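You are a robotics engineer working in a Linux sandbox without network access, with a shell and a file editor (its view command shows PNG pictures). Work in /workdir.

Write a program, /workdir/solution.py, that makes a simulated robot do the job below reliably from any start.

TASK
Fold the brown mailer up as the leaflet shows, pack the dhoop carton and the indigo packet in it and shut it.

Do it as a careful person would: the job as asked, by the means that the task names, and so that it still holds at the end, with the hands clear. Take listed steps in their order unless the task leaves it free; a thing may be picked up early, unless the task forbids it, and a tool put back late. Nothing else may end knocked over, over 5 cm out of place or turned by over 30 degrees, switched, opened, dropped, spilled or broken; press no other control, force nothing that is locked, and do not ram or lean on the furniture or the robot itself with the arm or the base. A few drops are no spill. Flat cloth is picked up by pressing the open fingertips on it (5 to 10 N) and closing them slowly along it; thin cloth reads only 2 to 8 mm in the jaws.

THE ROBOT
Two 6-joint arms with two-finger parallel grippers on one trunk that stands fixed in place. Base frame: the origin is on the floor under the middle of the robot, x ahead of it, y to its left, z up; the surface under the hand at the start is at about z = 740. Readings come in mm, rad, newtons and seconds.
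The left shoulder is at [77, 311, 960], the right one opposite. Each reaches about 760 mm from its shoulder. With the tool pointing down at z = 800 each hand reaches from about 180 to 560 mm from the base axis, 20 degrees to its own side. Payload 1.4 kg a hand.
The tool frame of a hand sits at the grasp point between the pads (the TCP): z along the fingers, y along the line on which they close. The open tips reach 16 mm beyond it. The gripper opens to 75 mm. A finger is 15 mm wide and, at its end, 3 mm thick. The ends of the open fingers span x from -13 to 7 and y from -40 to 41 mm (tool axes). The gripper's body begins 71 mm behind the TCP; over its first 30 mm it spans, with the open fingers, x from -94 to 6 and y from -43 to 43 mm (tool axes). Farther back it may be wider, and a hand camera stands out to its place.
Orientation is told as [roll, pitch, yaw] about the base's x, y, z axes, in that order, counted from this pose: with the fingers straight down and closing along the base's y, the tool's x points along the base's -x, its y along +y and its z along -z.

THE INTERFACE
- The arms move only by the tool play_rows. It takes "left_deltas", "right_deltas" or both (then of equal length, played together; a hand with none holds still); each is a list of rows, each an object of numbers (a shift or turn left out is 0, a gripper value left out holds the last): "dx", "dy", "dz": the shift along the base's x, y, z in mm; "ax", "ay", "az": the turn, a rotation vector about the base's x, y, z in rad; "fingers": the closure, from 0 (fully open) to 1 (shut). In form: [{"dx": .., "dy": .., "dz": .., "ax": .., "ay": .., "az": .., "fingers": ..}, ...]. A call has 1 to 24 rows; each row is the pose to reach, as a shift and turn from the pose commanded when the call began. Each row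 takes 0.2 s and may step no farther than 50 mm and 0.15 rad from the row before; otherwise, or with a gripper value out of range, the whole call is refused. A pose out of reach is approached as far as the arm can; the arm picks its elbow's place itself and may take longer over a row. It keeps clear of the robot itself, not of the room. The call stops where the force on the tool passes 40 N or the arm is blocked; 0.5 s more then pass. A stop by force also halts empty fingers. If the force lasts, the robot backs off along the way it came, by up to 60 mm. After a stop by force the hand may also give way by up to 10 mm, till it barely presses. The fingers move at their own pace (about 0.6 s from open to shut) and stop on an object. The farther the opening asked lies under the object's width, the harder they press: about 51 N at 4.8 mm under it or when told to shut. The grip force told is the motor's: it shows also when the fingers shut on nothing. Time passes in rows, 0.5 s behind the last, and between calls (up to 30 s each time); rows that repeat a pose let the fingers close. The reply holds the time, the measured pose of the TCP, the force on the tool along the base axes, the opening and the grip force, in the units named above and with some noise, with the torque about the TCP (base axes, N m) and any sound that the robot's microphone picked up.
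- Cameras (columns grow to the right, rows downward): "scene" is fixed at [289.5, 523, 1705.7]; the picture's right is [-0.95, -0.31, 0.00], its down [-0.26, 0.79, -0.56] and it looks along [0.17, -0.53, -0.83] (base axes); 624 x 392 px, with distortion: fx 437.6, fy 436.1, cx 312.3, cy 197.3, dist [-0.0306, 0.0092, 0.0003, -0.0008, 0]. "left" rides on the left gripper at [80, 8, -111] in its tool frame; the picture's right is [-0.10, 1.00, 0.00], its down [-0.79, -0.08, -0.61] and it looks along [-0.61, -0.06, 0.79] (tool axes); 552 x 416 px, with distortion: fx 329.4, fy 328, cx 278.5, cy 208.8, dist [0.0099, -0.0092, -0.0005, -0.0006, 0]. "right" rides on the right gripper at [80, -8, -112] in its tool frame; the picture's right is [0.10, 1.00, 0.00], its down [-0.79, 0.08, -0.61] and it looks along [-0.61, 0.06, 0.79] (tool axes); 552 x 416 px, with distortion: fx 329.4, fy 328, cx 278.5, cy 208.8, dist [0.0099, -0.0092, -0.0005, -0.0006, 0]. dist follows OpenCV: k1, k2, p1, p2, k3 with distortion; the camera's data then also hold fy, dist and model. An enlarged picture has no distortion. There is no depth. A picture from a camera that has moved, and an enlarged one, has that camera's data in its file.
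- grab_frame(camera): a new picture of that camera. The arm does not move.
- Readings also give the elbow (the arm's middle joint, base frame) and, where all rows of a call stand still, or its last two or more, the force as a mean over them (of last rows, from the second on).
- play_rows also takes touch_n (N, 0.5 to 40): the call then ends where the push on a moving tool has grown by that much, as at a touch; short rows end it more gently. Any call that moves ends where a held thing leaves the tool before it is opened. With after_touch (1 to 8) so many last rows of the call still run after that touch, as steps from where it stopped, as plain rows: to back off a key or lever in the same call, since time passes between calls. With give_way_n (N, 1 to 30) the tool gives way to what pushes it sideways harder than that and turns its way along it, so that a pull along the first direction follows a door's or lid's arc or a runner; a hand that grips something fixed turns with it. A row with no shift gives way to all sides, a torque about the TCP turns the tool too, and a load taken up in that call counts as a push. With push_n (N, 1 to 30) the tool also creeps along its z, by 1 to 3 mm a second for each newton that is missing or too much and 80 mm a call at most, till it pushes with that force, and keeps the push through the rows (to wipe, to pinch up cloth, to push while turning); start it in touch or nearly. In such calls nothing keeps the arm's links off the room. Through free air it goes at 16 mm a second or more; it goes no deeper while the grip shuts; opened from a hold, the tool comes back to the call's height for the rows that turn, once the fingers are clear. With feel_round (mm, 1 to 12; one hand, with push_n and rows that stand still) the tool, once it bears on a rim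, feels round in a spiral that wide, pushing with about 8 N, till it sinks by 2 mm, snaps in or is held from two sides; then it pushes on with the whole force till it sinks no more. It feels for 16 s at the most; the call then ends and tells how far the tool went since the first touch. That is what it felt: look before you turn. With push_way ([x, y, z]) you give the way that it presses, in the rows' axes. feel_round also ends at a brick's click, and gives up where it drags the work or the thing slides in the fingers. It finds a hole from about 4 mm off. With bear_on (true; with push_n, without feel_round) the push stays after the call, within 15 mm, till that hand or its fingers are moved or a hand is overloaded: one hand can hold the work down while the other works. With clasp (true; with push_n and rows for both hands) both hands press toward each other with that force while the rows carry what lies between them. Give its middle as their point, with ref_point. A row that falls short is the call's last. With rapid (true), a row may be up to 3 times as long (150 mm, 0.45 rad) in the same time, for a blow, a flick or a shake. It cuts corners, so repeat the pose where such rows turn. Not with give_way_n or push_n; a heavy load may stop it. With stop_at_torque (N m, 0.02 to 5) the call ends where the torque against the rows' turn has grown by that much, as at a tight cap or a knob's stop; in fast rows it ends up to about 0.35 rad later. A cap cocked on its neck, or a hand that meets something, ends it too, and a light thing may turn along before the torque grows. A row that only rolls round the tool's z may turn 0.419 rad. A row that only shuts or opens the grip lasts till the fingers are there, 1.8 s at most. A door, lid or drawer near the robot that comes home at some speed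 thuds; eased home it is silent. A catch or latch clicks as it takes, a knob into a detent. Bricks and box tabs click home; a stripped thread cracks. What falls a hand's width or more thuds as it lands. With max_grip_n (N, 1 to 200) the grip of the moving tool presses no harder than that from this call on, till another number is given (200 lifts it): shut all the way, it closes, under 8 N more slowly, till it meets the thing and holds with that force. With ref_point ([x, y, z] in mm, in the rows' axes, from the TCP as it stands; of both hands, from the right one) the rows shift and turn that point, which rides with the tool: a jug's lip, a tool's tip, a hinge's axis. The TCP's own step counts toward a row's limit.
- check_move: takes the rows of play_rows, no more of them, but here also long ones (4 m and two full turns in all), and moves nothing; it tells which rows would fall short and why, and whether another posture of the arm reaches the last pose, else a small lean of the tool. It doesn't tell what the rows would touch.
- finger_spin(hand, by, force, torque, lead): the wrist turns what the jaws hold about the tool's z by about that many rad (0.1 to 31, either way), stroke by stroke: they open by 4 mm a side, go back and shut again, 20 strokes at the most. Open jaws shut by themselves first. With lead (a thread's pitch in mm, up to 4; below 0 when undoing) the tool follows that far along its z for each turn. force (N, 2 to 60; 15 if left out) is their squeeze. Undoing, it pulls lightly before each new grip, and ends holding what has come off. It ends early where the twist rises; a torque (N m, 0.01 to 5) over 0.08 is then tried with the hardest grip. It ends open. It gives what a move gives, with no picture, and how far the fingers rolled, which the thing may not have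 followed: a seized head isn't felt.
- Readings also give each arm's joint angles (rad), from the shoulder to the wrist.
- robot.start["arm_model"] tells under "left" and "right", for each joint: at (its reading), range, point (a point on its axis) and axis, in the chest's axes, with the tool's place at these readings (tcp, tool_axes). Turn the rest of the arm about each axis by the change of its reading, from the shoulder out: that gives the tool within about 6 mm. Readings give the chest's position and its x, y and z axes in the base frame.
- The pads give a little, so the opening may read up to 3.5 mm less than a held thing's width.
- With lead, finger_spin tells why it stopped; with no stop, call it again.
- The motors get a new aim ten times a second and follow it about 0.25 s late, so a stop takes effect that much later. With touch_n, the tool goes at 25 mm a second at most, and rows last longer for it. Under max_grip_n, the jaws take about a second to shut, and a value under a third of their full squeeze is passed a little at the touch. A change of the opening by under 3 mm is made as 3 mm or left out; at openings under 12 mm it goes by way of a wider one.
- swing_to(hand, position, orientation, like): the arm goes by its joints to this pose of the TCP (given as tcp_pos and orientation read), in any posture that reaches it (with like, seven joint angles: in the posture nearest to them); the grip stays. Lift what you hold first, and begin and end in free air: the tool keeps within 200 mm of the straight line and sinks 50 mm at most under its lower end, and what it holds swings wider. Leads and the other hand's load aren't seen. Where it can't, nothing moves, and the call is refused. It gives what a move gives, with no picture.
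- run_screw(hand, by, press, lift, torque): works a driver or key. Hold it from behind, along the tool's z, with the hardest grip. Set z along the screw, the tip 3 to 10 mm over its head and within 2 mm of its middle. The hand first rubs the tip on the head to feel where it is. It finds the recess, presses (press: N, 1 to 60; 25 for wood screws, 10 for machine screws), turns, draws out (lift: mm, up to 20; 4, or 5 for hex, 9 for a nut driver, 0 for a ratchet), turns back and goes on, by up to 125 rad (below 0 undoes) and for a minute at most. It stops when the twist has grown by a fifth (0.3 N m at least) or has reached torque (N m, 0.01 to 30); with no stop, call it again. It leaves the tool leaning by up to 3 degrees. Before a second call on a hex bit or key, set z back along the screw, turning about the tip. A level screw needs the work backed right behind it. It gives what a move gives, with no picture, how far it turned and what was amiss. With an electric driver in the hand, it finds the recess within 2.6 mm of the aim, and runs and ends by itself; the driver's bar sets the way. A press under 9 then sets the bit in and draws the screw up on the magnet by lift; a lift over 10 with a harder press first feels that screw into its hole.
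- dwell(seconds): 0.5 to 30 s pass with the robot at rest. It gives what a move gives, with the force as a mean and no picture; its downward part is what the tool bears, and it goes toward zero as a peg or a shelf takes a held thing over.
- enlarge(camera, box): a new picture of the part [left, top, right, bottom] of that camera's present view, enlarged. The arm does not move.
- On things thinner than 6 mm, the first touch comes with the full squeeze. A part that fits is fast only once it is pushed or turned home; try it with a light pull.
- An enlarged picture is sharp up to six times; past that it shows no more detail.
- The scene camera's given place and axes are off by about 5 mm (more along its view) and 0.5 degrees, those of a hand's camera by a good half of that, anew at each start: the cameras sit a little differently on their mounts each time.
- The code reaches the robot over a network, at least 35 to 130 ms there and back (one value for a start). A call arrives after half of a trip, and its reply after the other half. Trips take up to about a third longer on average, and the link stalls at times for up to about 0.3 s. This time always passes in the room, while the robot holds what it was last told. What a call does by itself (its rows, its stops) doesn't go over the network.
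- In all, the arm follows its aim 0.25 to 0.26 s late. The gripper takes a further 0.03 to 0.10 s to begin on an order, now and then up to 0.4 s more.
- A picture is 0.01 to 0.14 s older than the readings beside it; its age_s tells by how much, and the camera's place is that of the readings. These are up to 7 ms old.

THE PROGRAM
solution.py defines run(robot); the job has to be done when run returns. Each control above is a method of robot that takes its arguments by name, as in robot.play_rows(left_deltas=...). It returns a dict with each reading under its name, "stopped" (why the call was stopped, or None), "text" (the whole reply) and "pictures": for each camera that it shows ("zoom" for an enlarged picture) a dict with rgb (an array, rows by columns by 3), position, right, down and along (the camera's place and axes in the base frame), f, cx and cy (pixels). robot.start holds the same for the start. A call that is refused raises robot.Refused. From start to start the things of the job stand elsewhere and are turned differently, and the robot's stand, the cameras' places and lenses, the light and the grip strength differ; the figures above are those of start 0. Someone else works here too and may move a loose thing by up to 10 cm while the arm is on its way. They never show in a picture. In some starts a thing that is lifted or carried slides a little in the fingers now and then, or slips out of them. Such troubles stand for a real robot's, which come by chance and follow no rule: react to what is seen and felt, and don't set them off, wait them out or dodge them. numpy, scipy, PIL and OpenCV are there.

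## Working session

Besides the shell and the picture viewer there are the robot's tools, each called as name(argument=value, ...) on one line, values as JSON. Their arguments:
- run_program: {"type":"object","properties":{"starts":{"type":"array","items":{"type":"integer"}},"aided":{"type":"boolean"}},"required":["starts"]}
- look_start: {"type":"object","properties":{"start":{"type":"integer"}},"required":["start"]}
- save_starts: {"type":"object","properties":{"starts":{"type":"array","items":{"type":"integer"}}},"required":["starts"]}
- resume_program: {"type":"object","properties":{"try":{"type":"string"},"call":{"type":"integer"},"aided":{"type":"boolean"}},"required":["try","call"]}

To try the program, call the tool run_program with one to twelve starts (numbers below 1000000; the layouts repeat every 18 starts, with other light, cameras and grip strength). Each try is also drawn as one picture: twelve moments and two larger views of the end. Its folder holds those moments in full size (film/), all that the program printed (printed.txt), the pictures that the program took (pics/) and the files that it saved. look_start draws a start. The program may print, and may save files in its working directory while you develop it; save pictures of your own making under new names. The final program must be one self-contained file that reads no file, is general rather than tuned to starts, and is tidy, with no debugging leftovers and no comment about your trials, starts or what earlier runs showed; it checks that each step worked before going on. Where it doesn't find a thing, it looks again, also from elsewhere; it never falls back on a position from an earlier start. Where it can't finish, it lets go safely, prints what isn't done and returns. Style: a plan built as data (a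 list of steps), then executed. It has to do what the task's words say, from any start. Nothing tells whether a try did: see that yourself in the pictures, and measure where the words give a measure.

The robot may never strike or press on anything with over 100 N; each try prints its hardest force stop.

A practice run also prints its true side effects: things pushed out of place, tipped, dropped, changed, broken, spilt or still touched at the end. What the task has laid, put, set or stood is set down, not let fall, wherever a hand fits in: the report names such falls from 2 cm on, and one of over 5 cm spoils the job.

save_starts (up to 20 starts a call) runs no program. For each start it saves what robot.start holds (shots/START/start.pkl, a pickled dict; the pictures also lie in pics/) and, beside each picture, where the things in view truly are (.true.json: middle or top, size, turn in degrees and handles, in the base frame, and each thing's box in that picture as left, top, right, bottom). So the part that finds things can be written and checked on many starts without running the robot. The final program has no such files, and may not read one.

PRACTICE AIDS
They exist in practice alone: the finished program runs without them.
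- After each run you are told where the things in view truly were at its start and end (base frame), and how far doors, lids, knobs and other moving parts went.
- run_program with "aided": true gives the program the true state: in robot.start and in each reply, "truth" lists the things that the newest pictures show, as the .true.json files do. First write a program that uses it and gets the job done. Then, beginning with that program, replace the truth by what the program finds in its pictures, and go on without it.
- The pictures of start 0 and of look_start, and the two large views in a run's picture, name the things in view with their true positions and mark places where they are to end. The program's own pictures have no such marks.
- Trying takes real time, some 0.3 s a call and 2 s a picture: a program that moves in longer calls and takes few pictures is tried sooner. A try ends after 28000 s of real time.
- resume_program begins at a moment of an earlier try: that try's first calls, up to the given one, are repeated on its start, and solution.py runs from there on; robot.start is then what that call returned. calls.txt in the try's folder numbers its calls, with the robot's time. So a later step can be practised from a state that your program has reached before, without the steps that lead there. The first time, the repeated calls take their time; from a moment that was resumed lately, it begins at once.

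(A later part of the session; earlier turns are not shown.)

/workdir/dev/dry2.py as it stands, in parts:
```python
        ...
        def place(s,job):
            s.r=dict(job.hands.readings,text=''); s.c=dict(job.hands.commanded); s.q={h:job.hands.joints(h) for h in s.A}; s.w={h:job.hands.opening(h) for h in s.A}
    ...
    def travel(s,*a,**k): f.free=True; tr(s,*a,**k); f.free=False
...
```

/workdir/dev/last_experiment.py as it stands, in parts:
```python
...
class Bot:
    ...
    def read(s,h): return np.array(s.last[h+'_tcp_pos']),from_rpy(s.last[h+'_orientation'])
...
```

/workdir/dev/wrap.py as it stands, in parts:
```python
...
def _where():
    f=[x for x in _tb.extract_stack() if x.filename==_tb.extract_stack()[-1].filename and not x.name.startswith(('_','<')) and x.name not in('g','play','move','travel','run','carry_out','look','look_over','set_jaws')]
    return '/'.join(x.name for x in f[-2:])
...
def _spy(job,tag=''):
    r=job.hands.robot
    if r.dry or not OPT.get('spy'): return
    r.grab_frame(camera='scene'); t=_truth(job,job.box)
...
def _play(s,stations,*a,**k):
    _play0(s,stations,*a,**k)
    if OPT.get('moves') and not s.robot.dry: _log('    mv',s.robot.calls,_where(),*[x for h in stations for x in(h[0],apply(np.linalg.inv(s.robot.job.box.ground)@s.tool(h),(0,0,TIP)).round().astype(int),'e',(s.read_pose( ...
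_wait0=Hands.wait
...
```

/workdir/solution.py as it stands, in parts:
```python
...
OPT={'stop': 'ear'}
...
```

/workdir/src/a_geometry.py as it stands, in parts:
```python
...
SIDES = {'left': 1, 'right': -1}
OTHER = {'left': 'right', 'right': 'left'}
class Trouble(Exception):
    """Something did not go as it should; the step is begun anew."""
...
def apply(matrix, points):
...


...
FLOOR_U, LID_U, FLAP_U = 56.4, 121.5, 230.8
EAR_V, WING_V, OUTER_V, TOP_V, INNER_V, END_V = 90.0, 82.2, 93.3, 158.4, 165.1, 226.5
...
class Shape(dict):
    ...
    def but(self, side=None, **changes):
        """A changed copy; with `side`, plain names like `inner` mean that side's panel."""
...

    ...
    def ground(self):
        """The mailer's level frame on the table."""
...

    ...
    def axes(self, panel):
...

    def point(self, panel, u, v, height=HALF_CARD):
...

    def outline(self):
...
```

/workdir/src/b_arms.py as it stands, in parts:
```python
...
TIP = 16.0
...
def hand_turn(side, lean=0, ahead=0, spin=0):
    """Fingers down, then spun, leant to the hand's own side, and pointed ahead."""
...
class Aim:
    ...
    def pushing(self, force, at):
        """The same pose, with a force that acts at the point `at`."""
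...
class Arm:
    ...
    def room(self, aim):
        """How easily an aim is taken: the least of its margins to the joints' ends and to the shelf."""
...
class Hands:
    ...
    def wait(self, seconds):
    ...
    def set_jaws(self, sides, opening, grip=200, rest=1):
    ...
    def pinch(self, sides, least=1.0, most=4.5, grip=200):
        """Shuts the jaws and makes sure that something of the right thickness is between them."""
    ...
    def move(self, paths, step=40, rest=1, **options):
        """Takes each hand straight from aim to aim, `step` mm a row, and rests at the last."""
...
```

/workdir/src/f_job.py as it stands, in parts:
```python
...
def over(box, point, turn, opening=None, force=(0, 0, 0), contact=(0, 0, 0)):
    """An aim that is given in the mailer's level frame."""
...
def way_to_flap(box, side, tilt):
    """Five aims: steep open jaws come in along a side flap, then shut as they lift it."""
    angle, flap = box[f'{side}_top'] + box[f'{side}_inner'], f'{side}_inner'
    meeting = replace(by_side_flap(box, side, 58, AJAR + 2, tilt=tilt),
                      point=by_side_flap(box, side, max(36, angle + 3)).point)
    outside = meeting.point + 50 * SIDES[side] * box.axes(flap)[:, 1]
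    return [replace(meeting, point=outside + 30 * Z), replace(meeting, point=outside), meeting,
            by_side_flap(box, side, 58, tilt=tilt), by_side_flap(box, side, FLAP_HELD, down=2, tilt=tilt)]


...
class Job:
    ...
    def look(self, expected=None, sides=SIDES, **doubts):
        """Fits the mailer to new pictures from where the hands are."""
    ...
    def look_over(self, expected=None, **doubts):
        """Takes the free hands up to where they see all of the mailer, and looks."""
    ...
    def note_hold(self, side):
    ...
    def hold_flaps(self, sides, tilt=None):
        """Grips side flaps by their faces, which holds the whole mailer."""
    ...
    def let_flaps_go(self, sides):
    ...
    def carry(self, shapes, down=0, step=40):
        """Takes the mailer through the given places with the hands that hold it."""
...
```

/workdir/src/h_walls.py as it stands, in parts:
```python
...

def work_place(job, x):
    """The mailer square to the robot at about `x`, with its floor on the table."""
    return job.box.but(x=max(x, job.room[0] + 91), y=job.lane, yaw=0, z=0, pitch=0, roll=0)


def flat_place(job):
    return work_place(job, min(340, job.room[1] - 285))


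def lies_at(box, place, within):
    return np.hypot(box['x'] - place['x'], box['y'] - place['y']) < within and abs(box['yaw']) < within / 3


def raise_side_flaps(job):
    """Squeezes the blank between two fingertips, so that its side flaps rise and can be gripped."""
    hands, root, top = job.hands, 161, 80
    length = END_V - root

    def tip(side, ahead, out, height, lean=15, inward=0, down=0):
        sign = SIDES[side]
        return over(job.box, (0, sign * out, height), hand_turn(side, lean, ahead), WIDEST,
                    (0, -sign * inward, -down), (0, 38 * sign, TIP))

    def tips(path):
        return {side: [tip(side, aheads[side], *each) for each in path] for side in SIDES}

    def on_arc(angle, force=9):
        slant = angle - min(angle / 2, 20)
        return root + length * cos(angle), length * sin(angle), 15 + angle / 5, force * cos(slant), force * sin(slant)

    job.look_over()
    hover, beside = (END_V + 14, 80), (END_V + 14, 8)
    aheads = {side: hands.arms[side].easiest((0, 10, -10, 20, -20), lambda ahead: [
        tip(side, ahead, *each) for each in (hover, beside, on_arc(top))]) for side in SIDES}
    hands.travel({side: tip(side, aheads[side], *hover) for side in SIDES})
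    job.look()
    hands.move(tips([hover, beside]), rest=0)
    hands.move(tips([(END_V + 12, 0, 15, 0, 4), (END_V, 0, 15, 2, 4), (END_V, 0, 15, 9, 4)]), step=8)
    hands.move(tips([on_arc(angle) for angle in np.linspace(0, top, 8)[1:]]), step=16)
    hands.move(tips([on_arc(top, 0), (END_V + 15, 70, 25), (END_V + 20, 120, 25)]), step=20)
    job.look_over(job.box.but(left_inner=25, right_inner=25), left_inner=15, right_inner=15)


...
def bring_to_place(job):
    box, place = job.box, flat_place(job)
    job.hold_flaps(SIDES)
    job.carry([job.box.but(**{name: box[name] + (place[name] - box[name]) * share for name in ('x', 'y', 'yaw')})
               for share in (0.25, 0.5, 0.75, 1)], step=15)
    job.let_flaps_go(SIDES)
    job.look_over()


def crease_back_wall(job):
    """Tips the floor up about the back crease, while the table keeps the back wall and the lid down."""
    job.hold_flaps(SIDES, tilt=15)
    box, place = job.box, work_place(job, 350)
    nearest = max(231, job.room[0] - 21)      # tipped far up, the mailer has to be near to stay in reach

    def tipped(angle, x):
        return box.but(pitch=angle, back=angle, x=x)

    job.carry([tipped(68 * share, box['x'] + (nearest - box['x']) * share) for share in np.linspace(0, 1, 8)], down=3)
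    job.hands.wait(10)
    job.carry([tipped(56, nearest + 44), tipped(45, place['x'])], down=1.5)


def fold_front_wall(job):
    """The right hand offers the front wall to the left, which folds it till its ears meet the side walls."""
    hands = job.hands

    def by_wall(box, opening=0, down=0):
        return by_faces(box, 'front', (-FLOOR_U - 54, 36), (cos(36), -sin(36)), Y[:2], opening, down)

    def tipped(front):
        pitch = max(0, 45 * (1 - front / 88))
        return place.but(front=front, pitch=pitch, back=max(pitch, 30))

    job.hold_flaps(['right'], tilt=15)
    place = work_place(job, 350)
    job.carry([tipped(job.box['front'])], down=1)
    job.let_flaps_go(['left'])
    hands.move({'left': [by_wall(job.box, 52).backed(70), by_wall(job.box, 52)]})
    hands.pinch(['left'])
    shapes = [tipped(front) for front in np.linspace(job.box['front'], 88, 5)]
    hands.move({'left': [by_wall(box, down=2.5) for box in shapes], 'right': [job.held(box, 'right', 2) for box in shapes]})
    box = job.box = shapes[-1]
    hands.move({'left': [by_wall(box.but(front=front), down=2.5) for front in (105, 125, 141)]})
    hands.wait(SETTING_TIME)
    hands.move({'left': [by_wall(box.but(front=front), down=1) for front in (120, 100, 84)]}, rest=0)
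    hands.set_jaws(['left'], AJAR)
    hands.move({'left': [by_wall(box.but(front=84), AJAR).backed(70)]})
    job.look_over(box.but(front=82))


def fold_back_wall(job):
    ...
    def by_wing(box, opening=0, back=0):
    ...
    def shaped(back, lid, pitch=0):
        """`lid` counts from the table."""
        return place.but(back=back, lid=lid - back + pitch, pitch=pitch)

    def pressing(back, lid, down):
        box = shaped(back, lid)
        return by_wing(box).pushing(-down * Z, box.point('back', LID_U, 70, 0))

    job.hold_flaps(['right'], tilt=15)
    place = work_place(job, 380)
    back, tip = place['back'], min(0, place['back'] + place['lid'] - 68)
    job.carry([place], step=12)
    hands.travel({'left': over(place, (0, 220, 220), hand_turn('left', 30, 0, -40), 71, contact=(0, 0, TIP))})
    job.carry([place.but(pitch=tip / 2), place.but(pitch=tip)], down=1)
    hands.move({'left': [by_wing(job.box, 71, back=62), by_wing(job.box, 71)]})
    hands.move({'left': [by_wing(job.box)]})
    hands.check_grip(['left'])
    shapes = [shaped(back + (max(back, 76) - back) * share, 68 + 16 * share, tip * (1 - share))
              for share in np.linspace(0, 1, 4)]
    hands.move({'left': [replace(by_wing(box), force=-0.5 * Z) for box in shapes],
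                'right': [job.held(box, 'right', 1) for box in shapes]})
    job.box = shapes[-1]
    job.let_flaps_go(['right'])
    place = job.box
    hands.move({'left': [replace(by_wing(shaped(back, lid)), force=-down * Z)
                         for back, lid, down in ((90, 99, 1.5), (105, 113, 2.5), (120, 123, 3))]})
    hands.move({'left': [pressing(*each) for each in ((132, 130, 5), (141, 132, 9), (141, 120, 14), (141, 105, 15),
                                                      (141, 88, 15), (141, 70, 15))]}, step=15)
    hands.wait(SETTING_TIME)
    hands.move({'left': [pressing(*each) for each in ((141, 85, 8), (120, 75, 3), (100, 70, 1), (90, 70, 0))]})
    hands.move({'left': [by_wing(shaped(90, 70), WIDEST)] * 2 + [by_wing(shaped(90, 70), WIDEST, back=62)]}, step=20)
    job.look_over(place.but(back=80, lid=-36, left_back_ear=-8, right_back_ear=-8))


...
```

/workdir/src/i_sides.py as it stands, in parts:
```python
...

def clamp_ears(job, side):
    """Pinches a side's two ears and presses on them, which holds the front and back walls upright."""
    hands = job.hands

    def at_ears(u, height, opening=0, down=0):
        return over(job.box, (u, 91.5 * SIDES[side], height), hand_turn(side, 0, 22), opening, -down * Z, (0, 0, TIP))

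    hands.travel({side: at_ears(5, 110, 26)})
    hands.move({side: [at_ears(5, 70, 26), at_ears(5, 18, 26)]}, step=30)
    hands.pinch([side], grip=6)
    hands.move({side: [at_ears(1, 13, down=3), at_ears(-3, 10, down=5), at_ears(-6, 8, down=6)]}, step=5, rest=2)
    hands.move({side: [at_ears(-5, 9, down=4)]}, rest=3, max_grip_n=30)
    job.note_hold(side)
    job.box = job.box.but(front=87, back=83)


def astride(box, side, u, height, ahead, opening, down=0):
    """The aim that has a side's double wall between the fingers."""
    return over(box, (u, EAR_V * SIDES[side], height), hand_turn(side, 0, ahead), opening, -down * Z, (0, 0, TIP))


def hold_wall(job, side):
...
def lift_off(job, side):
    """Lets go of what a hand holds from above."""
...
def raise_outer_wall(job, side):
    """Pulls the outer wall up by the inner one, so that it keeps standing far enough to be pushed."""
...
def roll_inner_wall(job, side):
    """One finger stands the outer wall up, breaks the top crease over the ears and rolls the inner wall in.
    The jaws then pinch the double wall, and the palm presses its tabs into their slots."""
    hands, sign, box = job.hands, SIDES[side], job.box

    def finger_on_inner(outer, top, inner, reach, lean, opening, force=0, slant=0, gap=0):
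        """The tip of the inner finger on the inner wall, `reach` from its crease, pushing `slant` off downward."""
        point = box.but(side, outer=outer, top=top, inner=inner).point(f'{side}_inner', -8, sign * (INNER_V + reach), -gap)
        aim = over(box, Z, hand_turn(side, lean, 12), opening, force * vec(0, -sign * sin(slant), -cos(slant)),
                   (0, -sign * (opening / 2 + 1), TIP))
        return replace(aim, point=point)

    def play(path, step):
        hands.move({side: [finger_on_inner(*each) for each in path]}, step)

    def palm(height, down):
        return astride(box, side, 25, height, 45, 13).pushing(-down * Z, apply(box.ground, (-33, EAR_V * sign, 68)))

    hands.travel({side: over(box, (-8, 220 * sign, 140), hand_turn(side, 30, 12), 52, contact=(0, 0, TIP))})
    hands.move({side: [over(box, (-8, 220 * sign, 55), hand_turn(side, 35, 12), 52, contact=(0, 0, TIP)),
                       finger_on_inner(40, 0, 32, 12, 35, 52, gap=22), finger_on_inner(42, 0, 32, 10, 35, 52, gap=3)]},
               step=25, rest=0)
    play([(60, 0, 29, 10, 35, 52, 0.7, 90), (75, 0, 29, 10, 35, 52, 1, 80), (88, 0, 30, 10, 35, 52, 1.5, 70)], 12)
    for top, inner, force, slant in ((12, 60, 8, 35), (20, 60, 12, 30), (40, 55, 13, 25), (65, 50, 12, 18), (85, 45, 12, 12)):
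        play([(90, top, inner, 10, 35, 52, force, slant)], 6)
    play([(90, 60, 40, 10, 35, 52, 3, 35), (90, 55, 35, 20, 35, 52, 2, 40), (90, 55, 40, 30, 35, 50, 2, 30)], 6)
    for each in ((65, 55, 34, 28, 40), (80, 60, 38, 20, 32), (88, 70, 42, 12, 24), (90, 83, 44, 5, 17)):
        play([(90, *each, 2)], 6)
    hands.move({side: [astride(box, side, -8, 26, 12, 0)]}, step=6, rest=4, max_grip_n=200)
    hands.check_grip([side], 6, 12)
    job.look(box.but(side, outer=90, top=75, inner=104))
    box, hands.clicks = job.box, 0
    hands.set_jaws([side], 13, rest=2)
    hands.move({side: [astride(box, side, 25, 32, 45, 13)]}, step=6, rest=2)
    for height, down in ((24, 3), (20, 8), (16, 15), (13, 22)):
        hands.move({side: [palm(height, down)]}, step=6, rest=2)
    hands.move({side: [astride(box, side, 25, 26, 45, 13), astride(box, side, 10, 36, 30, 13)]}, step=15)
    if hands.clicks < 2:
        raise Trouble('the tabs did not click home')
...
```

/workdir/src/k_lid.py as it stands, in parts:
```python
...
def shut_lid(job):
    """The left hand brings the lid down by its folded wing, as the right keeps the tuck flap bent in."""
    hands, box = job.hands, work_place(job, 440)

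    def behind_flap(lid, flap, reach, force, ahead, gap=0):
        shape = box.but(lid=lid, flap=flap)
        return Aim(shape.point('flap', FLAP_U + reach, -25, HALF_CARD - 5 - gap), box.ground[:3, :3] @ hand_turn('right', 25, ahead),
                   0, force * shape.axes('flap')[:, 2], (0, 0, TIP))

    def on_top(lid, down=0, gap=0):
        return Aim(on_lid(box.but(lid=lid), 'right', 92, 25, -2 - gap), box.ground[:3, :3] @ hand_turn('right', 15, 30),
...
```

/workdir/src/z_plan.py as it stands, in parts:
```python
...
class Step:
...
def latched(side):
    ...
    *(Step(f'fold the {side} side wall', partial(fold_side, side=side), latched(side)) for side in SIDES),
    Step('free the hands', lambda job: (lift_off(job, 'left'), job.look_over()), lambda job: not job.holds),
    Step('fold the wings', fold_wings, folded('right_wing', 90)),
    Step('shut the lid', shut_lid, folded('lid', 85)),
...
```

```bash
cd /workdir && cat > dev/ed.py <<'E'
def sub(p,a,b):
    s=open(p).read(); assert a in s,(p,a); open(p,'w').write(s.replace(a,b))
def between(p,a,b,new):
    s=open(p).read(); i=s.index(a); j=s.index(b,i+1) if b else len(s); open(p,'w').write(s[:i]+new+s[j:])
E
python3 - <<'E'
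exec(open('dev/ed.py').read())
H='src/h_walls.py'
between(H,'def work_place(','def lies_at(','''def placed(job, x, **changes):
    """The mailer square to the robot and as near to `x` as the free part of the table allows."""
    box = job.box.but(x=0, y=job.lane, yaw=0, z=0, roll=0, pitch=0).but(**changes)
    nearest = job.room[0] + 35 + FLOOR_U * np.interp(box['pitch'], (0, 25), (1, -1))
    return box.but(x=max(nearest, min(x, job.room[1] + 15 - box.outline()[:, 0].max())))


''')
sub(H,"for each in (hover, beside, on_arc(top))])","for each in (beside, on_arc(top), away)])")
sub(H,"hover, beside = (END_V + 14, 80), (END_V + 14, 8)","hover, beside, away = (END_V + 14, 80), (END_V + 14, 8), (END_V + 15, 110, 20)")
sub(H,"(END_V + 15, 70, 25), (END_V + 20, 120, 25)]","(END_V + 15, 70, 25), away]")
sub(H,"box, place = job.box, flat_place(job)","box, place = job.box, placed(job, 340)")
sub('src/z_plan.py',"flat_place(job)","placed(job, 340)")
between(H,"    box, place = job.box, work_place(job, 350)","def fold_front_wall",'''    job.carry([placed(job, 340 - 1.6 * angle, pitch=angle, back=angle) for angle in np.linspace(0, 68, 8)], down=3)
    job.hands.wait(10)
    job.carry([placed(job, x, pitch=angle, back=angle) for x, angle in ((275, 56), (345, 45))], down=1.5)


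''')
sub(H,"return place.but(front=front, pitch=pitch, back=max(pitch, 30))","return placed(job, 345, front=front, pitch=pitch, back=max(pitch, 30))")
sub(H,"    place = work_place(job, 350)\n","")
sub(H,"return place.but(back=back, lid=lid - back + pitch, pitch=pitch)","return placed(job, 385, back=back, lid=lid - back + pitch, pitch=pitch)")
between(H,"    place = work_place(job, 380)","    hands.move({'left': [by_wing(job.box, 71, back=62)","""    back, tip = job.box['back'], min(0, job.box['back'] + job.box['lid'] - 68)
    job.carry([placed(job, 385)], step=12)
    hands.travel({'left': over(job.box, (0, 220, 220), hand_turn('left', 30, 0, -40), 71, contact=(0, 0, TIP))})
    job.carry([placed(job, 385, pitch=pitch) for pitch in (tip / 2, tip)], down=1, step=20)
""")
sub(H,"    place = job.box\n    hands.move({'left': [replace(by_wing(shaped","    hands.move({'left': [replace(by_wing(shaped")
sub(H,"job.look_over(place.but(back=80","job.look_over(job.box.but(back=80")
sub('src/k_lid.py',"work_place(job, 440)","placed(job, 440, lid=30)")
sub('src/f_job.py',"point=outside + 30 * Z)","point=outside + 25 * box.axes('floor')[:, 2])")
E
export OMP_NUM_THREADS=1 OPENBLAS_NUM_THREADS=1; ./b; time python3 dev/dry2.py -v; ./b truth=1 spy=1 moves=1
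```

```text
--- 0: 226 calls 
  fold up the front wall: [let_flaps_go lim lj4 1]
--- 1: 226 calls 
  fold up the front wall: [let_flaps_go lim lj4 0]
--- 2: 226 calls 
  fold up the front wall: [let_flaps_go lim lj4 0]
--- 3: 226 calls 
  fold up the front wall: [let_flaps_go lim lj4 0] [fold_front_wall lim lj4 2]
--- 4: 226 calls 
  fold up the front wall: [let_flaps_go lim lj4 0]
--- 5: 226 calls 
  fold up the front wall: [let_flaps_go lim lj4 0]
--- 6: 226 calls 
  fold up the front wall: [let_flaps_go lim lj4 2]
  fold the wings: [fold_wings lim rj4 0] [fold_wings lim rj6 0] [fold_wing lim rj6 0]
--- 7: 226 calls 
  fold up the front wall: [let_flaps_go lim lj4 1]
--- 8: 226 calls 
  fold up the front wall: [let_flaps_go lim lj4 0]
--- 9: 226 calls 
  fold up the front wall: [let_flaps_go lim lj4 0]
--- 10: 226 calls 
  fold the wings: [fold_wings lim rj4 0] [fold_wings lim rj6 0] [fold_wing lim rj6 0]
--- 11: 226 calls 
  raise the side flaps: [raise_side_flaps shelf l 7]
  crease the back wall: [hold_flaps shelf l 4] [hold_flaps shelf r 5] [carry shelf l 3] [carry shelf r 4]
  fold up the front wall: [fold_front_wall shelf l 1]
  fold the wings: [fold_wings lim rj4 0] [fold_wings lim rj6 0] [fold_wing lim rj6 0]
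--- 12: 226 calls 
  fold up the front wall: [let_flaps_go lim lj4 0]
--- 13: 226 calls 
  fold up the front wall: [let_flaps_go lim lj4 0]
--- 14: 226 calls 
  fold up the front wall: [let_flaps_go lim lj4 3]
--- 15: 226 calls 
  fold up the front wall: [let_flaps_go lim lj4 1]
--- 16: 226 calls 
  fold up the front wall: [let_flaps_go lim lj4 0]
--- 17: 226 calls 
  fold up the front wall: [let_flaps_go lim lj4 0]
real	1m12.005s
user	2m21.155s
sys	0m0.870s
```

run_program(starts=[5], aided=true)

```text
start 5: the program ran to its end; ended at 433 s after 204 calls; force stops 0; side effects: order box right front ear is still touched; order box right back ear is still touched; order box left side is still touched; order box left inner is still touched; picture: runs/052_start5/film.png
truly, at the start (base frame, mm): brown mailer middle [393.0, 37.0, 741.0], turned -84.0 degrees; dhoop carton middle [391.0, 367.0, 749.0], turned 173.0 degrees; brown mailer inside top [397.0, 37.0, 743.0], turned -84.0 degrees; indigo packet middle [427.0, -303.0, 751.0], turned -109.0 degrees; brown mailer left wall top middle [376.0, 198.0, 741.0], turned to 0.0 degrees (shut 90.0, open 0.0); brown mailer left inner wall middle [373.0, 233.0, 741.0], turned to 0.0 degrees (shut 90.0, open 0.0); brown mailer left outer wall middle [380.0, 162.0, 741.0], turned to -0.0 degrees (shut 90.0, open 0.0); brown mailer left front ear middle [294.0, 142.0, 741.0], turned to -0.0 degrees (shut 90.0, open 0.0); brown mailer right front ear middle [317.0, -86.0, 741.0], turned to -0.0 degrees (shut 90.0, open 0.0); brown mailer left back ear middle [468.0, 160.0, 741.0], turned to 0.0 degrees (shut 90.0, open 0.0); brown mailer front wall middle [304.0, 28.0, 741.0], turned to 0.0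 degrees (shut 90.0, open 0.0); brown mailer right outer wall middle [406.0, -88.0, 741.0], turned to -0.0 degrees (shut 90.0, open 0.0); brown mailer right wall top middle [409.0, -124.0, 741.0], turned to 0.0 degrees (shut 90.0, open 0.0); brown mailer right inner wall middle [413.0, -159.0, 741.0], turned to 0.0 degrees (shut 90.0, open 0.0); brown mailer back wall middle [481.0, 46.0, 741.0], turned to -0.0 degrees (shut 90.0, open 0.0); brown mailer left lid wing middle [558.0, 161.0, 741.0], turned to 0.0 degrees (shut 90.0, open 0.0)
truly, at the end (base frame, mm): brown mailer middle [389.0, -3.0, 746.0], turned -88.0 degrees; dhoop carton middle [391.0, 367.0, 749.0], turned 173.0 degrees; brown mailer inside top [393.0, -3.0, 747.0], turned -88.0 degrees; brown mailer left outer wall middle [386.0, 89.0, 782.0], turned to 90.2 degrees (shut 90.0, open 0.0); brown mailer left inner wall middle [386.0, 81.0, 785.0], turned to 118.5 degrees (shut 90.0, open 0.0); brown mailer left front ear middle [350.0, 85.0, 783.0], turned to 89.8 degrees (shut 90.0, open 0.0); brown mailer right front ear middle [355.0, -96.0, 778.0], turned to 87.6 degrees (shut 90.0, open 0.0); brown mailer left wall top middle [386.0, 85.0, 816.0], turned to 57.3 degrees (shut 90.0, open 0.0); brown mailer right back ear middle [424.0, -94.0, 775.0], turned to 87.7 degrees (shut 90.0, open 0.0); brown mailer right outer wall middle [392.0, -129.0, 742.0], turned to 0.8 degrees (shut 90.0, open 0.0); brown mailer right wall top middle [393.0, -165.0, 742.0], turned to 1.2 degrees (shut 90.0, open 0.0); brown mailer right inner wall middle [394.0, -194.0, 760.0], turned to 34.0 degrees (shut 90.0, open 0.0); brown mailer front wall middle [327.0, -6.0, 778.0], turned to 81.1 degrees (shut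 90.0, open 0.0); brown mailer back wall middle [447.0, -2.0, 778.0], turned to 87.2 degrees (shut 90.0, open 0.0); brown mailer left lid wing middle [482.0, 102.0, 855.0], turned to -1.4 degrees (shut 90.0, open 0.0); brown mailer right lid wing middle [488.0, -109.0, 849.0], turned to -1.4 degrees (shut 90.0, open 0.0)
truly, parts that move: brown mailer left wall top turns from 90 (shut) to 0 (open) degrees: 0 at the start, 0 to 65.6 on the way, 57.3 at the end; brown mailer left inner wall turns from 90 (shut) to 0 (open) degrees: 0 at the start, 0 to 121 on the way, 118.5 at the end; brown mailer left outer wall turns from 90 (shut) to 0 (open) degrees: -0 at the start, -4.5 to 90.7 on the way, 90.2 at the end; brown mailer left front ear turns from 90 (shut) to 0 (open) degrees: -0 at the start, -6.2 to 144.7 on the way, 89.8 at the end; brown mailer right front ear turns from 90 (shut) to 0 (open) degrees: -0 at the start, -6.2 to 144.9 on the way, 87.6 at the end; brown mailer left back ear turns from 90 (shut) to 0 (open) degrees: 0 at the start, -16.7 to 144.8 on the way, 89.9 at the end; brown mailer front wall turns from 90 (shut) to 0 (open) degrees: 0 at the start, -1.2 to 139.1 on the way, 81.1 at the end; brown mailer right outer wall turns from 90 (shut) to 0 (open) degrees: -0 at the start, -3.9 to 2.3 on the way, 0.8 at the end
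CRASH Trouble('the tabs did not click home')
```

```bash
cd /workdir && cat > lg <<'E'
#!/bin/bash
# ./lg [run number|-N last N] [grep -v pattern]
cd /workdir; if [[ $1 == -* ]]; then D=$(ls -d runs/* | tail $1); elif [[ -n $1 ]]; then D=$(ls -d runs/$1*); else D=$(ls -d runs/* | tail -1); fi
for d in $D; do echo "### $d"; grep -Ev "${2:-    mv}" $d/log.txt | cut -c1-${W:-230}; done
E
./lg
```

```text
### runs/052_start5
== find the blank call 0 t=0 real 0
 cal 18 [2.2, 3.4, 2.1, 2.0, 2.4, 1.6, 3.1, 3.5, 2.8, 2.5, 1.6, 1.9, 2.6, 2.3, 1.3, 2.2, 3.2, 1.9] {'left': [-0.4, -0.2, 0.4, 0.7, 1.2, 1.6], 'right': [1.5, -0.2, 0.3, -1.9, 1.7, -1.8]} 392,41,0 y6.9 p0 r0 
== raise the side flaps call 38 t=64 real 50
 look 41 raise_side_flaps q0.95 n351 err[-1.0 3.3 1.0] 393,37,-0 y5.9 p0 r-0 
 look 44 raise_side_flaps q0.94 n277 err[0.2 3.2 1.1] 393,37,-0 y5.8 p-0 r-0 
 look 51 raise_side_flaps q0.94 n334 err[-1.8 3.7 1.1] 390,37,0 y5.9 p0 r-0 li=28(+4) ri=24
== bring the blank to the work place call 51 t=82 real 69
 look 60 bring_to_place q0.89 n325 err[-1.4 2.7 1.1] 359,8,0 y-0.7 p-0 r0 li=29(+7) ri=30(+5)
== crease the back wall call 60 t=97 real 88
   spy wait 251,-2,2 y-1.2 p66 r-0 lo=-4 lt=6 li=62 ro=-4 rt=7 ri=62
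== fold up the front wall call 67 t=120 real 132
   spy wait 359,-4,1 y-2.9 p1 r1 F=139 B=30 lfe=-6 lo=-2 li=34 rfe=-6 rt=6 ri=59
 look 82 fold_front_wall q0.68 n238 err[-1.6 5.2 1.0] 354,-4,0 y-1.2 p0 r0 F=83 B=30 li=33(+3) rt=7(-7) ri=59
== fold up the back wall call 82 t=159 real 219
   spy wait 386,-2,-0 y0.0 p-0 r0 B=144 L=-72 lbe=-17 lw=-2 li=33 ri=34
 look 99 fold_back_wall q0.86 n596 err[-1.6 2.0 1.1] 389,-3,-0 y1.7 p0 r-0 F=82 L=-35 lbe=-5 li=33(+6) rbe=-5 ri=34
== fold in the left back ear call 99 t=202 real 296
 look 105 fold_ear q0.80 n560 err[-0.6 4.7 1.0] 388,-3,0 y2.5 p0 r0 F=82 B=77 L=-35 lbe=-5 rbe=-5 rt=5(-5) ri=60(+8)
   spy wait 388,-3,0 y2.4 p-0 r-0 F=82 B=85 L=-37 lbe=145 rbe=-4 rt=6 ri=59
 look 117 fold_ear q0.80 n573 err[-0.5 5.2 1.1] 388,-3,-0 y2.5 p-0 r0 F=82 B=77 L=-37(+5) lbe=86(+3) rbe=-4 rt=6(-6) ri=59(+8)
== fold in the left front ear call 117 t=245 real 372
   spy wait 389,-2,1 y2.1 p0 r-0 F=84 B=77 lfe=145 lbe=86 li=33 rbe=-4 rt=7 ri=59
 look 129 fold_ear q0.85 n610 err[-0.2 4.0 1.0] 388,-2,0 y2.2 p0 r0 F=78 B=77 L=-37(+7) lfe=86 lbe=86 rbe=-4 rt=6(-6) ri=59(+9)
== fold in the right back ear call 129 t=279 real 437
 look 137 fold_ear q0.77 n520 err[0.1 1.4 1.0] 389,-2,-0 y2.3 p-0 r0 F=78 B=76 L=-37(+7) lfe=86 lbe=86 lt=6(-6) li=59(+8) rbe=-4
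   spy wait 388,-2,0 y2.3 p-0 r0 F=78 B=85 L=-38 lfe=86 lbe=86 lt=7 li=59 rbe=145
 look 149 fold_ear q0.78 n540 err[0.0 0.6 1.0] 388,-2,-0 y2.3 p-0 r-0 F=78 B=76 L=-38(+9) lfe=86 lbe=86 lt=6(-6) li=59(+8) rbe=86
== fold in the right front ear call 149 t=325 real 528
   spy wait 389,-2,1 y2.4 p-0 r0 F=84 B=76 lfe=86 lbe=86 lt=7 li=59 rfe=145 rbe=86 ri=34
 look 161 fold_ear q0.87 n563 err[0.4 1.4 1.1] 388,-3,-0 y2.3 p0 r-0 F=76 B=76 L=-38(+9) lfe=86 lbe=86 lt=7(-7) li=58(+9) rfe=86(+3) rbe=86(-4)
== fold the left side wall call 161 t=358 real 589
 look 164 fold_side q0.84 n547 err[0.6 1.0 1.1] 388,-3,-0 y2.3 p-0 r-0 F=76 B=76 L=-38(+9) lfe=86 lbe=86 lt=7(-7) li=58 rfe=86(+4) rbe=86(-4)
 look 171 fold_side q0.74 n217 err[-0.2 3.6 0.6] 387,-3,-0 y2.2 p-0 r0 F=79 B=86 lfe=86(-3) lbe=86(+3) lt=7(-7) li=58 rfe=85(+6) rbe=85 ri=34(+4)
   spy wait 387,-7,-0 y2.1 p-0 r0 F=79 B=86 L=-38 lfe=87 lbe=88 lo=80 li=26 rfe=89 rbe=89 ri=34
 look 180 fold_side/raise_outer_wall q0.84 n440 err[-0.9 3.0 1.0] 388,-7,-0 y1.8 p0 r0 F=79 B=86 L=-38(+11) lfe=86 li=34 rfe=89 rbe=89(-5) ri=34(+4)
  >> 193 fold_side/roll_inner_wall stopped in row 2 (left hand): the held thing left the tool; the commanded pose is now the measured one
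 look 197 fold_side/roll_inner_wall q0.74 n184 err[0.8 3.7 0.7] 388,-7,0 y2.2 p0 r-0 F=80 B=87(-4) lfe=90(-3) lbe=90 lo=90(+7) lt=59(+12) li=121(-20) rfe=89 rbe=89(-4) ri=34(+4)
CRASH Traceback (most recent call last):
  File "solution.py", line 1586, in run
    try: _run0(_Proxy(robot))
         ~~~~~^^^^^^^^^^^^^^^
  File "solution.py", line 1481, in run
    if not carry_out(job, step):
           ~~~~~~~~~^^^^^^^^^^^
  File "solution.py", line 1577, in carry_out
    return _carry0(job,step)
  File "solution.py", line 1474, in carry_out
    step.act(job)
    ~~~~~~~~^^^^^
  File "solution.py", line 1324, in fold_side
    roll_inner_wall(job, side)
    ~~~~~~~~~~~~~~~^^^^^^^^^^^
  File "solution.py", line 1304, in roll_inner_wall
    raise Trouble('the tabs did not click home')
<run_path>.Trouble: the tabs did not click home

end real 742
```

```bash
cd /workdir; python3 - <<'E'
import pickle,glob
for f in sorted(glob.glob('runs/052*/look*.pkl')):
    d=pickle.load(open(f,'rb')); print(f[-8:-4],*['%s %.1f%s/%.1f'%(n,d['truth'][n],'' if n in d['seen'] else '?',d['got'][n]) for n in('front','back','lid')])
E
grep -E "mv (11[7-9]|12[0-9]|16[5-9]) " runs/052*/log.txt
```

```text
0041 front 0.0/0.0 back -0.0/0.0 lid -0.0?/0.0
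0044 front 0.0?/0.0 back -0.0?/0.0 lid 0.0?/0.0
0051 front 0.0/0.0 back -0.0/0.0 lid 0.0?/0.0
0060 front 0.6/0.0 back -0.2/0.0 lid 0.0?/0.0
0082 front 82.7/85.1 back 29.9/28.9 lid 0.3?/0.0
0099 front 81.7/83.6 back 79.0?/79.0 lid -34.7/-36.2
0105 front 81.6/79.7 back 76.7/76.7 lid -35.4/-34.1
0117 front 81.6/79.5 back 76.7/76.8 lid -37.3/-32.4
0129 front 78.5/76.9 back 76.6/76.7 lid -37.3/-30.3
0137 front 78.5/76.8 back 76.5/76.8 lid -37.3/-30.2
0149 front 78.5/77.0 back 76.2/76.3 lid -38.1/-29.2
0161 front 76.5/75.8 back 76.1/76.4 lid -38.1/-28.9
0164 front 76.5/75.7 back 76.1/76.3 lid -38.1/-28.6
0171 front 79.0/79.1 back 86.3/87.8 lid -37.8?/-28.9
0180 front 78.8/79.3 back 86.2/86.1 lid -38.1/-27.2
0197 front 80.2/79.8 back 86.8/82.3 lid -38.2?/-27.2
    mv 118 fold_ear l [-69, 125, 107] e [0, 0, -1] F [2, 0, 0] w30.2
    mv 119 fold_ear l [-54, 125, 36] e [1, -1, 2] F [-2, 0, 2] w30.2
    mv 120 fold_ear l [-51, 125, 35] e [1, 0, 1] F [-4, 2, 1] w2.1
    mv 121 fold_ear l [-36, 57, 38] e [3, -2, 3] F [4, -5, 0] w2.1
    mv 124 fold_ear l [-23, 90, 42] e [4, -1, 2] F [5, -3, 1] w2.1
    mv 125 fold_ear l [-23, 90, 42] e [3, -1, 2] F [0, -1, 0] w30.0
    mv 126 fold_ear l [-38, 94, 107] e [1, 3, -1] F [-4, 3, 0] w30.0
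    mv 127 fold_ear l [-27, 90, 196] e [-1, -2, 2] F [-1, 0, 0] w74.8
    mv 165 fold_side/clamp_ears r [4, -92, 107] e [-1, 0, -3] F [1, 0, 0] w26.2
    mv 166 fold_side/clamp_ears r [5, -89, 21] e [0, 3, 3] F [1, -1, 2] w26.2
    mv 167 clamp_ears/pinch r [4, -90, 19] e [-1, 1, 1] F [0, 0, -1] w2.7
    mv 168 fold_side/clamp_ears r [-1, -92, 9] e [22, 9, 14] F [0, -2, 6] w3.1
    mv 169 fold_side/clamp_ears r [-1, -91, 9] e [15, 6, 10] F [2, 1, 2] w2.5
```

```bash
cd /workdir && python3 - <<'E'
exec(open('dev/ed.py').read())
I='src/i_sides.py'
between(I,"    hands.travel({side: at_ears(5, 110, 26)})","def astride(",'''    gap = sum(job.box.point(f'{side}_{wall}_ear', u, 141.5 * SIDES[side]) for wall, u in (('front', -100), ('back', 100))) / 2
    u, height = apply(np.linalg.inv(job.box.ground), gap)[0], 17
    hands.travel({side: at_ears(u, 110, 26)})
    hands.move({side: [at_ears(u, 70, 26), at_ears(u, height, 26)]}, step=30)
    hands.pinch([side], grip=8)
    for _ in range(6):
        front, back = UPRIGHT - job.box['front'], UPRIGHT - job.box['back']
        if max(abs(front), abs(back)) < 2.5:
            break
        u, height = u + 0.4 * (front - back), max(height - 0.4 * (front + back), 2)
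        hands.move({side: [at_ears(u, height, down=5)]}, step=4, rest=2)
        job.look(job.box.but(front=UPRIGHT - front / 3, back=UPRIGHT - back / 3))
    else:
        raise Trouble('the front and back walls do not stand upright')
    hands.set_jaws([side], 0, grip=30, rest=3)
    job.note_hold(side)


''')
sub(I,"def clamp_ears(","UPRIGHT = 88    # a wall that leans out more lifts its ears in the way; one that leans in bars the inner wall\n\n\ndef clamp_ears(")
sub('src/z_plan.py',"    Step('fold the wings'","    Step('fold the wings'")
E
./b "runs/052:left side" truth=1 spy=1 moves=1
```

```text
resume runs/052_start5 161 fold the left side wall
```

resume_program(try="runs/052_start5", call=161, aided=true)

```text
start 5: the program ran to its end; ended at 382 s after 24 calls; force stops 0; side effects: order box is still touched; order box right front ear is still touched; order box right back ear is still touched; order box right side is still touched; order box left inner is still touched; picture: runs/053_start5/film.png
truly, at the start (base frame, mm): brown mailer middle [393.0, 37.0, 741.0], turned -84.0 degrees; dhoop carton middle [391.0, 367.0, 749.0], turned 173.0 degrees; brown mailer inside top [397.0, 37.0, 743.0], turned -84.0 degrees; indigo packet middle [427.0, -303.0, 751.0], turned -109.0 degrees; brown mailer left wall top middle [376.0, 198.0, 741.0], turned to 0.0 degrees (shut 90.0, open 0.0); brown mailer left inner wall middle [373.0, 233.0, 741.0], turned to 0.0 degrees (shut 90.0, open 0.0); brown mailer left outer wall middle [380.0, 162.0, 741.0], turned to -0.0 degrees (shut 90.0, open 0.0); brown mailer left front ear middle [294.0, 142.0, 741.0], turned to -0.0 degrees (shut 90.0, open 0.0); brown mailer right front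 ear middle [317.0, -86.0, 741.0], turned to -0.0 degrees (shut 90.0, open 0.0); brown mailer left back ear middle [468.0, 160.0, 741.0], turned to 0.0 degrees (shut 90.0, open 0.0); brown mailer front wall middle [304.0, 28.0, 741.0], turned to 0.0 degrees (shut 90.0, open 0.0); brown mailer right outer wall middle [406.0, -88.0, 741.0], turned to -0.0 degrees (shut 90.0, open 0.0); brown mailer right wall top middle [409.0, -124.0, 741.0], turned to 0.0 degrees (shut 90.0, open 0.0); brown mailer right inner wall middle [413.0, -159.0, 741.0], turned to 0.0 degrees (shut 90.0, open 0.0); brown mailer back wall middle [481.0, 46.0, 741.0], turned to -0.0 degrees (shut 90.0, open 0.0); brown mailer left lid wing middle [558.0, 161.0, 741.0], turned to 0.0 degrees (shut 90.0, open 0.0)
truly, at the end (base frame, mm): brown mailer middle [387.0, -3.0, 741.0], turned -88.0 degrees; dhoop carton middle [391.0, 367.0, 749.0], turned 173.0 degrees; brown mailer inside top [391.0, -2.0, 743.0], turned -88.0 degrees; brown mailer left inner wall middle [381.0, 176.0, 771.0], turned to 58.1 degrees (shut 90.0, open 0.0); brown mailer right front ear middle [359.0, -95.0, 772.0], turned to 87.1 degrees (shut 90.0, open 0.0); brown mailer right outer wall middle [392.0, -129.0, 742.0], turned to 0.0 degrees (shut 90.0, open 0.0); brown mailer right back ear middle [425.0, -93.0, 775.0], turned to 87.0 degrees (shut 90.0, open 0.0); brown mailer left wall top middle [381.0, 159.0, 742.0], turned to 6.6 degrees (shut 90.0, open 0.0); brown mailer left outer wall middle [382.0, 123.0, 741.0], turned to -0.0 degrees (shut 90.0, open 0.0); brown mailer right wall top middle [393.0, -164.0, 742.0], turned to 1.2 degrees (shut 90.0, open 0.0); brown mailer left front ear middle [353.0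, 88.0, 772.0], turned to 86.3 degrees (shut 90.0, open 0.0); brown mailer left back ear middle [418.0, 90.0, 775.0], turned to 86.3 degrees (shut 90.0, open 0.0); brown mailer right inner wall middle [394.0, -194.0, 760.0], turned to 34.0 degrees (shut 90.0, open 0.0); brown mailer front wall middle [331.0, -5.0, 774.0], turned to 90.9 degrees (shut 90.0, open 0.0); brown mailer back wall middle [446.0, -1.0, 774.0], turned to 84.8 degrees (shut 90.0, open 0.0); brown mailer left lid wing middle [484.0, 107.0, 846.0], turned to -1.4 degrees (shut 90.0, open 0.0)
truly, parts that move: brown mailer left wall top turns from 90 (shut) to 0 (open) degrees: 0 at the start, 0 to 9.5 on the way, 6.6 at the end; brown mailer left inner wall turns from 90 (shut) to 0 (open) degrees: 0 at the start, 0 to 62.1 on the way, 58.1 at the end; brown mailer left outer wall turns from 90 (shut) to 0 (open) degrees: -0 at the start, -4.5 to 2 on the way, -0 at the end; brown mailer left front ear turns from 90 (shut) to 0 (open) degrees: -0 at the start, -6.2 to 144.7 on the way, 86.3 at the end; brown mailer right front ear turns from 90 (shut) to 0 (open) degrees: -0 at the start, -6.2 to 144.9 on the way, 87.1 at the end; brown mailer left back ear turns from 90 (shut) to 0 (open) degrees: 0 at the start, -16.7 to 144.8 on the way, 86.3 at the end; brown mailer front wall turns from 90 (shut) to 0 (open) degrees: 0 at the start, -1.2 to 139.1 on the way, 90.9 at the end; brown mailer right outer wall turns from 90 (shut) to 0 (open) degrees: -0 at the start, -3.9 to 2.3 on the way, 0 at the end
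CRASH Trouble('the front and back walls do not stand upright')
```

```bash
cd /workdir; ./lg "" "File|\^\^|^    [a-z]+[^v] |mv.*(raise_outer|hold_flaps|fold_wing|shut_lid)"
```

```text
### runs/053_start5
== fold the left side wall call 161 t=358 real 0
    mv 162 fold_side r [-38, -86, 196] e [-1, 0, 2] F [-7, -2, -2] w74.8
 look 164 fold_side q0.85 n549 err[0.4 1.5 1.1] 388,-3,-0 y2.3 p-0 r-0 F=76 B=76 L=-38(+10) lfe=86 lbe=86 lt=7(-7) li=58(+9) rfe=86(+3) rbe=86(-5)
    mv 165 fold_side/clamp_ears r [-1, -91, 107] e [0, 0, -3] F [2, 0, 0] w26.2
    mv 166 fold_side/clamp_ears r [0, -89, 20] e [0, 2, 3] F [0, 0, 1] w26.2
    mv 167 clamp_ears/pinch r [0, -90, 18] e [0, 2, 1] F [0, 0, 0] w2.5
    mv 168 fold_side/clamp_ears r [1, -90, 15] e [15, 9, 19] F [-1, -1, 8] w2.7
 look 170 fold_side/clamp_ears q0.76 n273 err[0.1 1.9 0.9] 388,-3,-0 y2.4 p0 r0 F=80 B=77 lfe=86(-4) lbe=86 lt=7(-7) li=58(+9) rfe=88 rbe=88(-8) ri=34(+3)
    mv 171 fold_side/clamp_ears r [1, -91, 4] e [16, 8, 14] F [0, 0, 6] w3.1
 look 173 fold_side/clamp_ears q0.73 n211 err[-0.2 1.8 0.9] 388,-3,-0 y2.3 p0 r0 F=91 B=85 lfe=86 lbe=86 lt=7(-7) li=58(+9) rfe=87 rbe=87(-7) ri=34(+3)
    mv 174 fold_side/clamp_ears r [2, -90, 4] e [19, 9, 13] F [2, 1, 4] w3.1
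 look 176 fold_side/clamp_ears q0.74 n211 err[-0.4 2.0 0.9] 388,-3,-0 y2.3 p0 r-0 F=91 B=85 lfe=86 lbe=86 lt=7(-7) li=58(+9) rfe=87 rbe=87(-7) ri=34(+4)
    mv 177 fold_side/clamp_ears r [2, -90, 4] e [21, 9, 12] F [3, 0, 5] w3.1
 look 179 fold_side/clamp_ears q0.72 n210 err[-0.6 2.0 0.8] 388,-3,-0 y2.3 p0 r-0 F=91 B=85 lfe=86 lbe=86 lt=7(-7) li=58(+9) rfe=87 rbe=87(-7) ri=34(+4)
    mv 180 fold_side/clamp_ears r [2, -90, 4] e [23, 9, 11] F [4, 0, 4] w3.1
 look 182 fold_side/clamp_ears q0.71 n208 err[-0.8 2.1 0.8] 388,-3,-0 y2.3 p0 r-0 F=91 B=85 lfe=86 lbe=86 lt=7(-7) li=58(+10) rfe=87 rbe=87(-7) ri=34(+4)
    mv 183 fold_side/clamp_ears r [1, -90, 4] e [24, 9, 10] F [3, 0, 3] w3.1
 look 185 fold_side/clamp_ears q0.71 n208 err[-0.8 2.4 0.8] 387,-3,-0 y2.1 p0 r-0 F=91 B=85 lfe=86 lbe=86 lt=7(-7) li=58(+10) rfe=87 rbe=87(-7) ri=34(+3)
CRASH Traceback (most recent call last):
    step.act(job)
    clamp_ears(job, other)
<run_path>.Trouble: the front and back walls do not stand upright

end real 68
```

```bash
cd /workdir && python3 - <<'E'
exec(open('dev/ed.py').read())
I='src/i_sides.py'
between(I,"UPRIGHT = 88","def astride(",'''LOOSE = 13    # the opening that keeps a double wall together but leaves the ears in it free


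def stand_walls_up(job, side):
    """Pinches a side's two ears and draws them down, which stands the front and back walls upright.
    The other hand's pinch on its double wall keeps what was gained while the ears are gripped anew."""
    hands = job.hands

    def at_ears(height, opening=0, down=0, shift=0):
        ends = [job.box.point(f'{side}_{wall}_ear', u, 141.5 * SIDES[side]) for wall, u in (('front', -100), ('back', 100))]
        middle = apply(np.linalg.inv(job.box.ground), ends)[:, 0].mean()
        return over(job.box, (middle + shift, 91.5 * SIDES[side], height), hand_turn(side, 0, 22), opening, -down * Z,
                    (0, 0, TIP))

    hands.travel({side: replace(at_ears(110, 26), turn=job.box.ground[:3, :3] @ hand_turn(side, 10, 22))})
    hands.move({side: [at_ears(70, 26)]}, rest=0)
    for _ in range(3):
        hands.move({side: [at_ears(17, 26)]}, step=25)
        hands.pinch([side], grip=10)
        hands.set_jaws([OTHER[side]], LOOSE)
        hands.move({side: [at_ears(6, down=7, shift=-2)]}, step=6, rest=2)
        hands.set_jaws([OTHER[side]], 0)
        job.look(job.box.but(front=87, back=87))
        if min(job.box['front'], job.box['back']) > 85:
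            break
        hands.set_jaws([side], 26)
    else:
        raise Trouble('the front and back walls do not stand upright')
    job.note_hold(side)


''')
between(I,"    def palm(height, down):","    hands.travel({side: over(box, (-8, 220","")
between(I,"    job.look(box.but(side, outer=90, top=75",None,'''    job.look(box.but(side, outer=90, top=65, inner=115))
    job.note_hold(side)


def press_tabs_home(job, side):
    """With the double wall loosely between the fingers, the palm presses its tabs into their slots."""
    hands, box = job.hands, job.box

    def palm(height, down):
        return astride(box, side, 25, height, 45, LOOSE).pushing(-down * Z, apply(box.ground, (-33, EAR_V * SIDES[side], 68)))

    hands.set_jaws([side], LOOSE, rest=2)
    hands.move({side: [astride(box, side, 25, 32, 45, LOOSE)]}, step=6, rest=2)
    for height, down in ((24, 3), (20, 8), (16, 15), (13, 22)):
        hands.move({side: [palm(height, down)]}, step=6, rest=2)
    hands.move({side: [astride(box, side, 25, 26, 45, LOOSE), astride(box, side, 10, 36, 30, LOOSE)]}, step=15)
    if hands.clicks < 2:
        raise Trouble('the tabs did not click home')
    job.latched.add(side)
    job.box = box.but(side, top=87, inner=93)


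def fold_side(job, side):
    other = OTHER[side]
    if other in job.latched:
        hold_wall(job, other)
    else:
        job.hold_flaps([other])
    job.look_over()
    raise_outer_wall(job, side)
    job.hands.clicks = 0
    roll_inner_wall(job, side)
    if other not in job.latched:
        job.let_flaps_go([other])
        job.look_over()
        stand_walls_up(job, other)
    press_tabs_home(job, side)
    for hand in (other, side):
        lift_off(job, hand)
    job.look_over()


''')
sub(I,'''and rolls the inner wall in.
    The jaws then pinch the double wall, and the palm presses its tabs into their slots."""''','''and rolls the inner wall in.
    It ends with the double wall pinched."""''')
sub('src/z_plan.py',"    Step('free the hands', lambda job: (lift_off(job, 'left'), job.look_over()), lambda job: not job.holds),\n","")
sub('dev/wrap.py',"    if OPT.get('moves')","    if OPT.get('spy',0)>1 and OPT.get('in','') in _where(): _spy(s.robot.job)\n    if OPT.get('moves')")
E
export OMP_NUM_THREADS=1; ./b "runs/052:left side" truth=1 spy=2 in=side moves=1; python3 dev/dry2.py 5 -v -h
```

```text
resume runs/052_start5 161 fold the left side wall
--- 5: 121 calls 
  fold the wings: [fold_wings r hits right_wing 3] [fold_wings lim rj4 0] [fold_wings IK r -8] [fold_wing l hits left_wing -0]
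  shut the lid: [shut_lid r hits flap -1] [shut_lid l hits flap -0]
```

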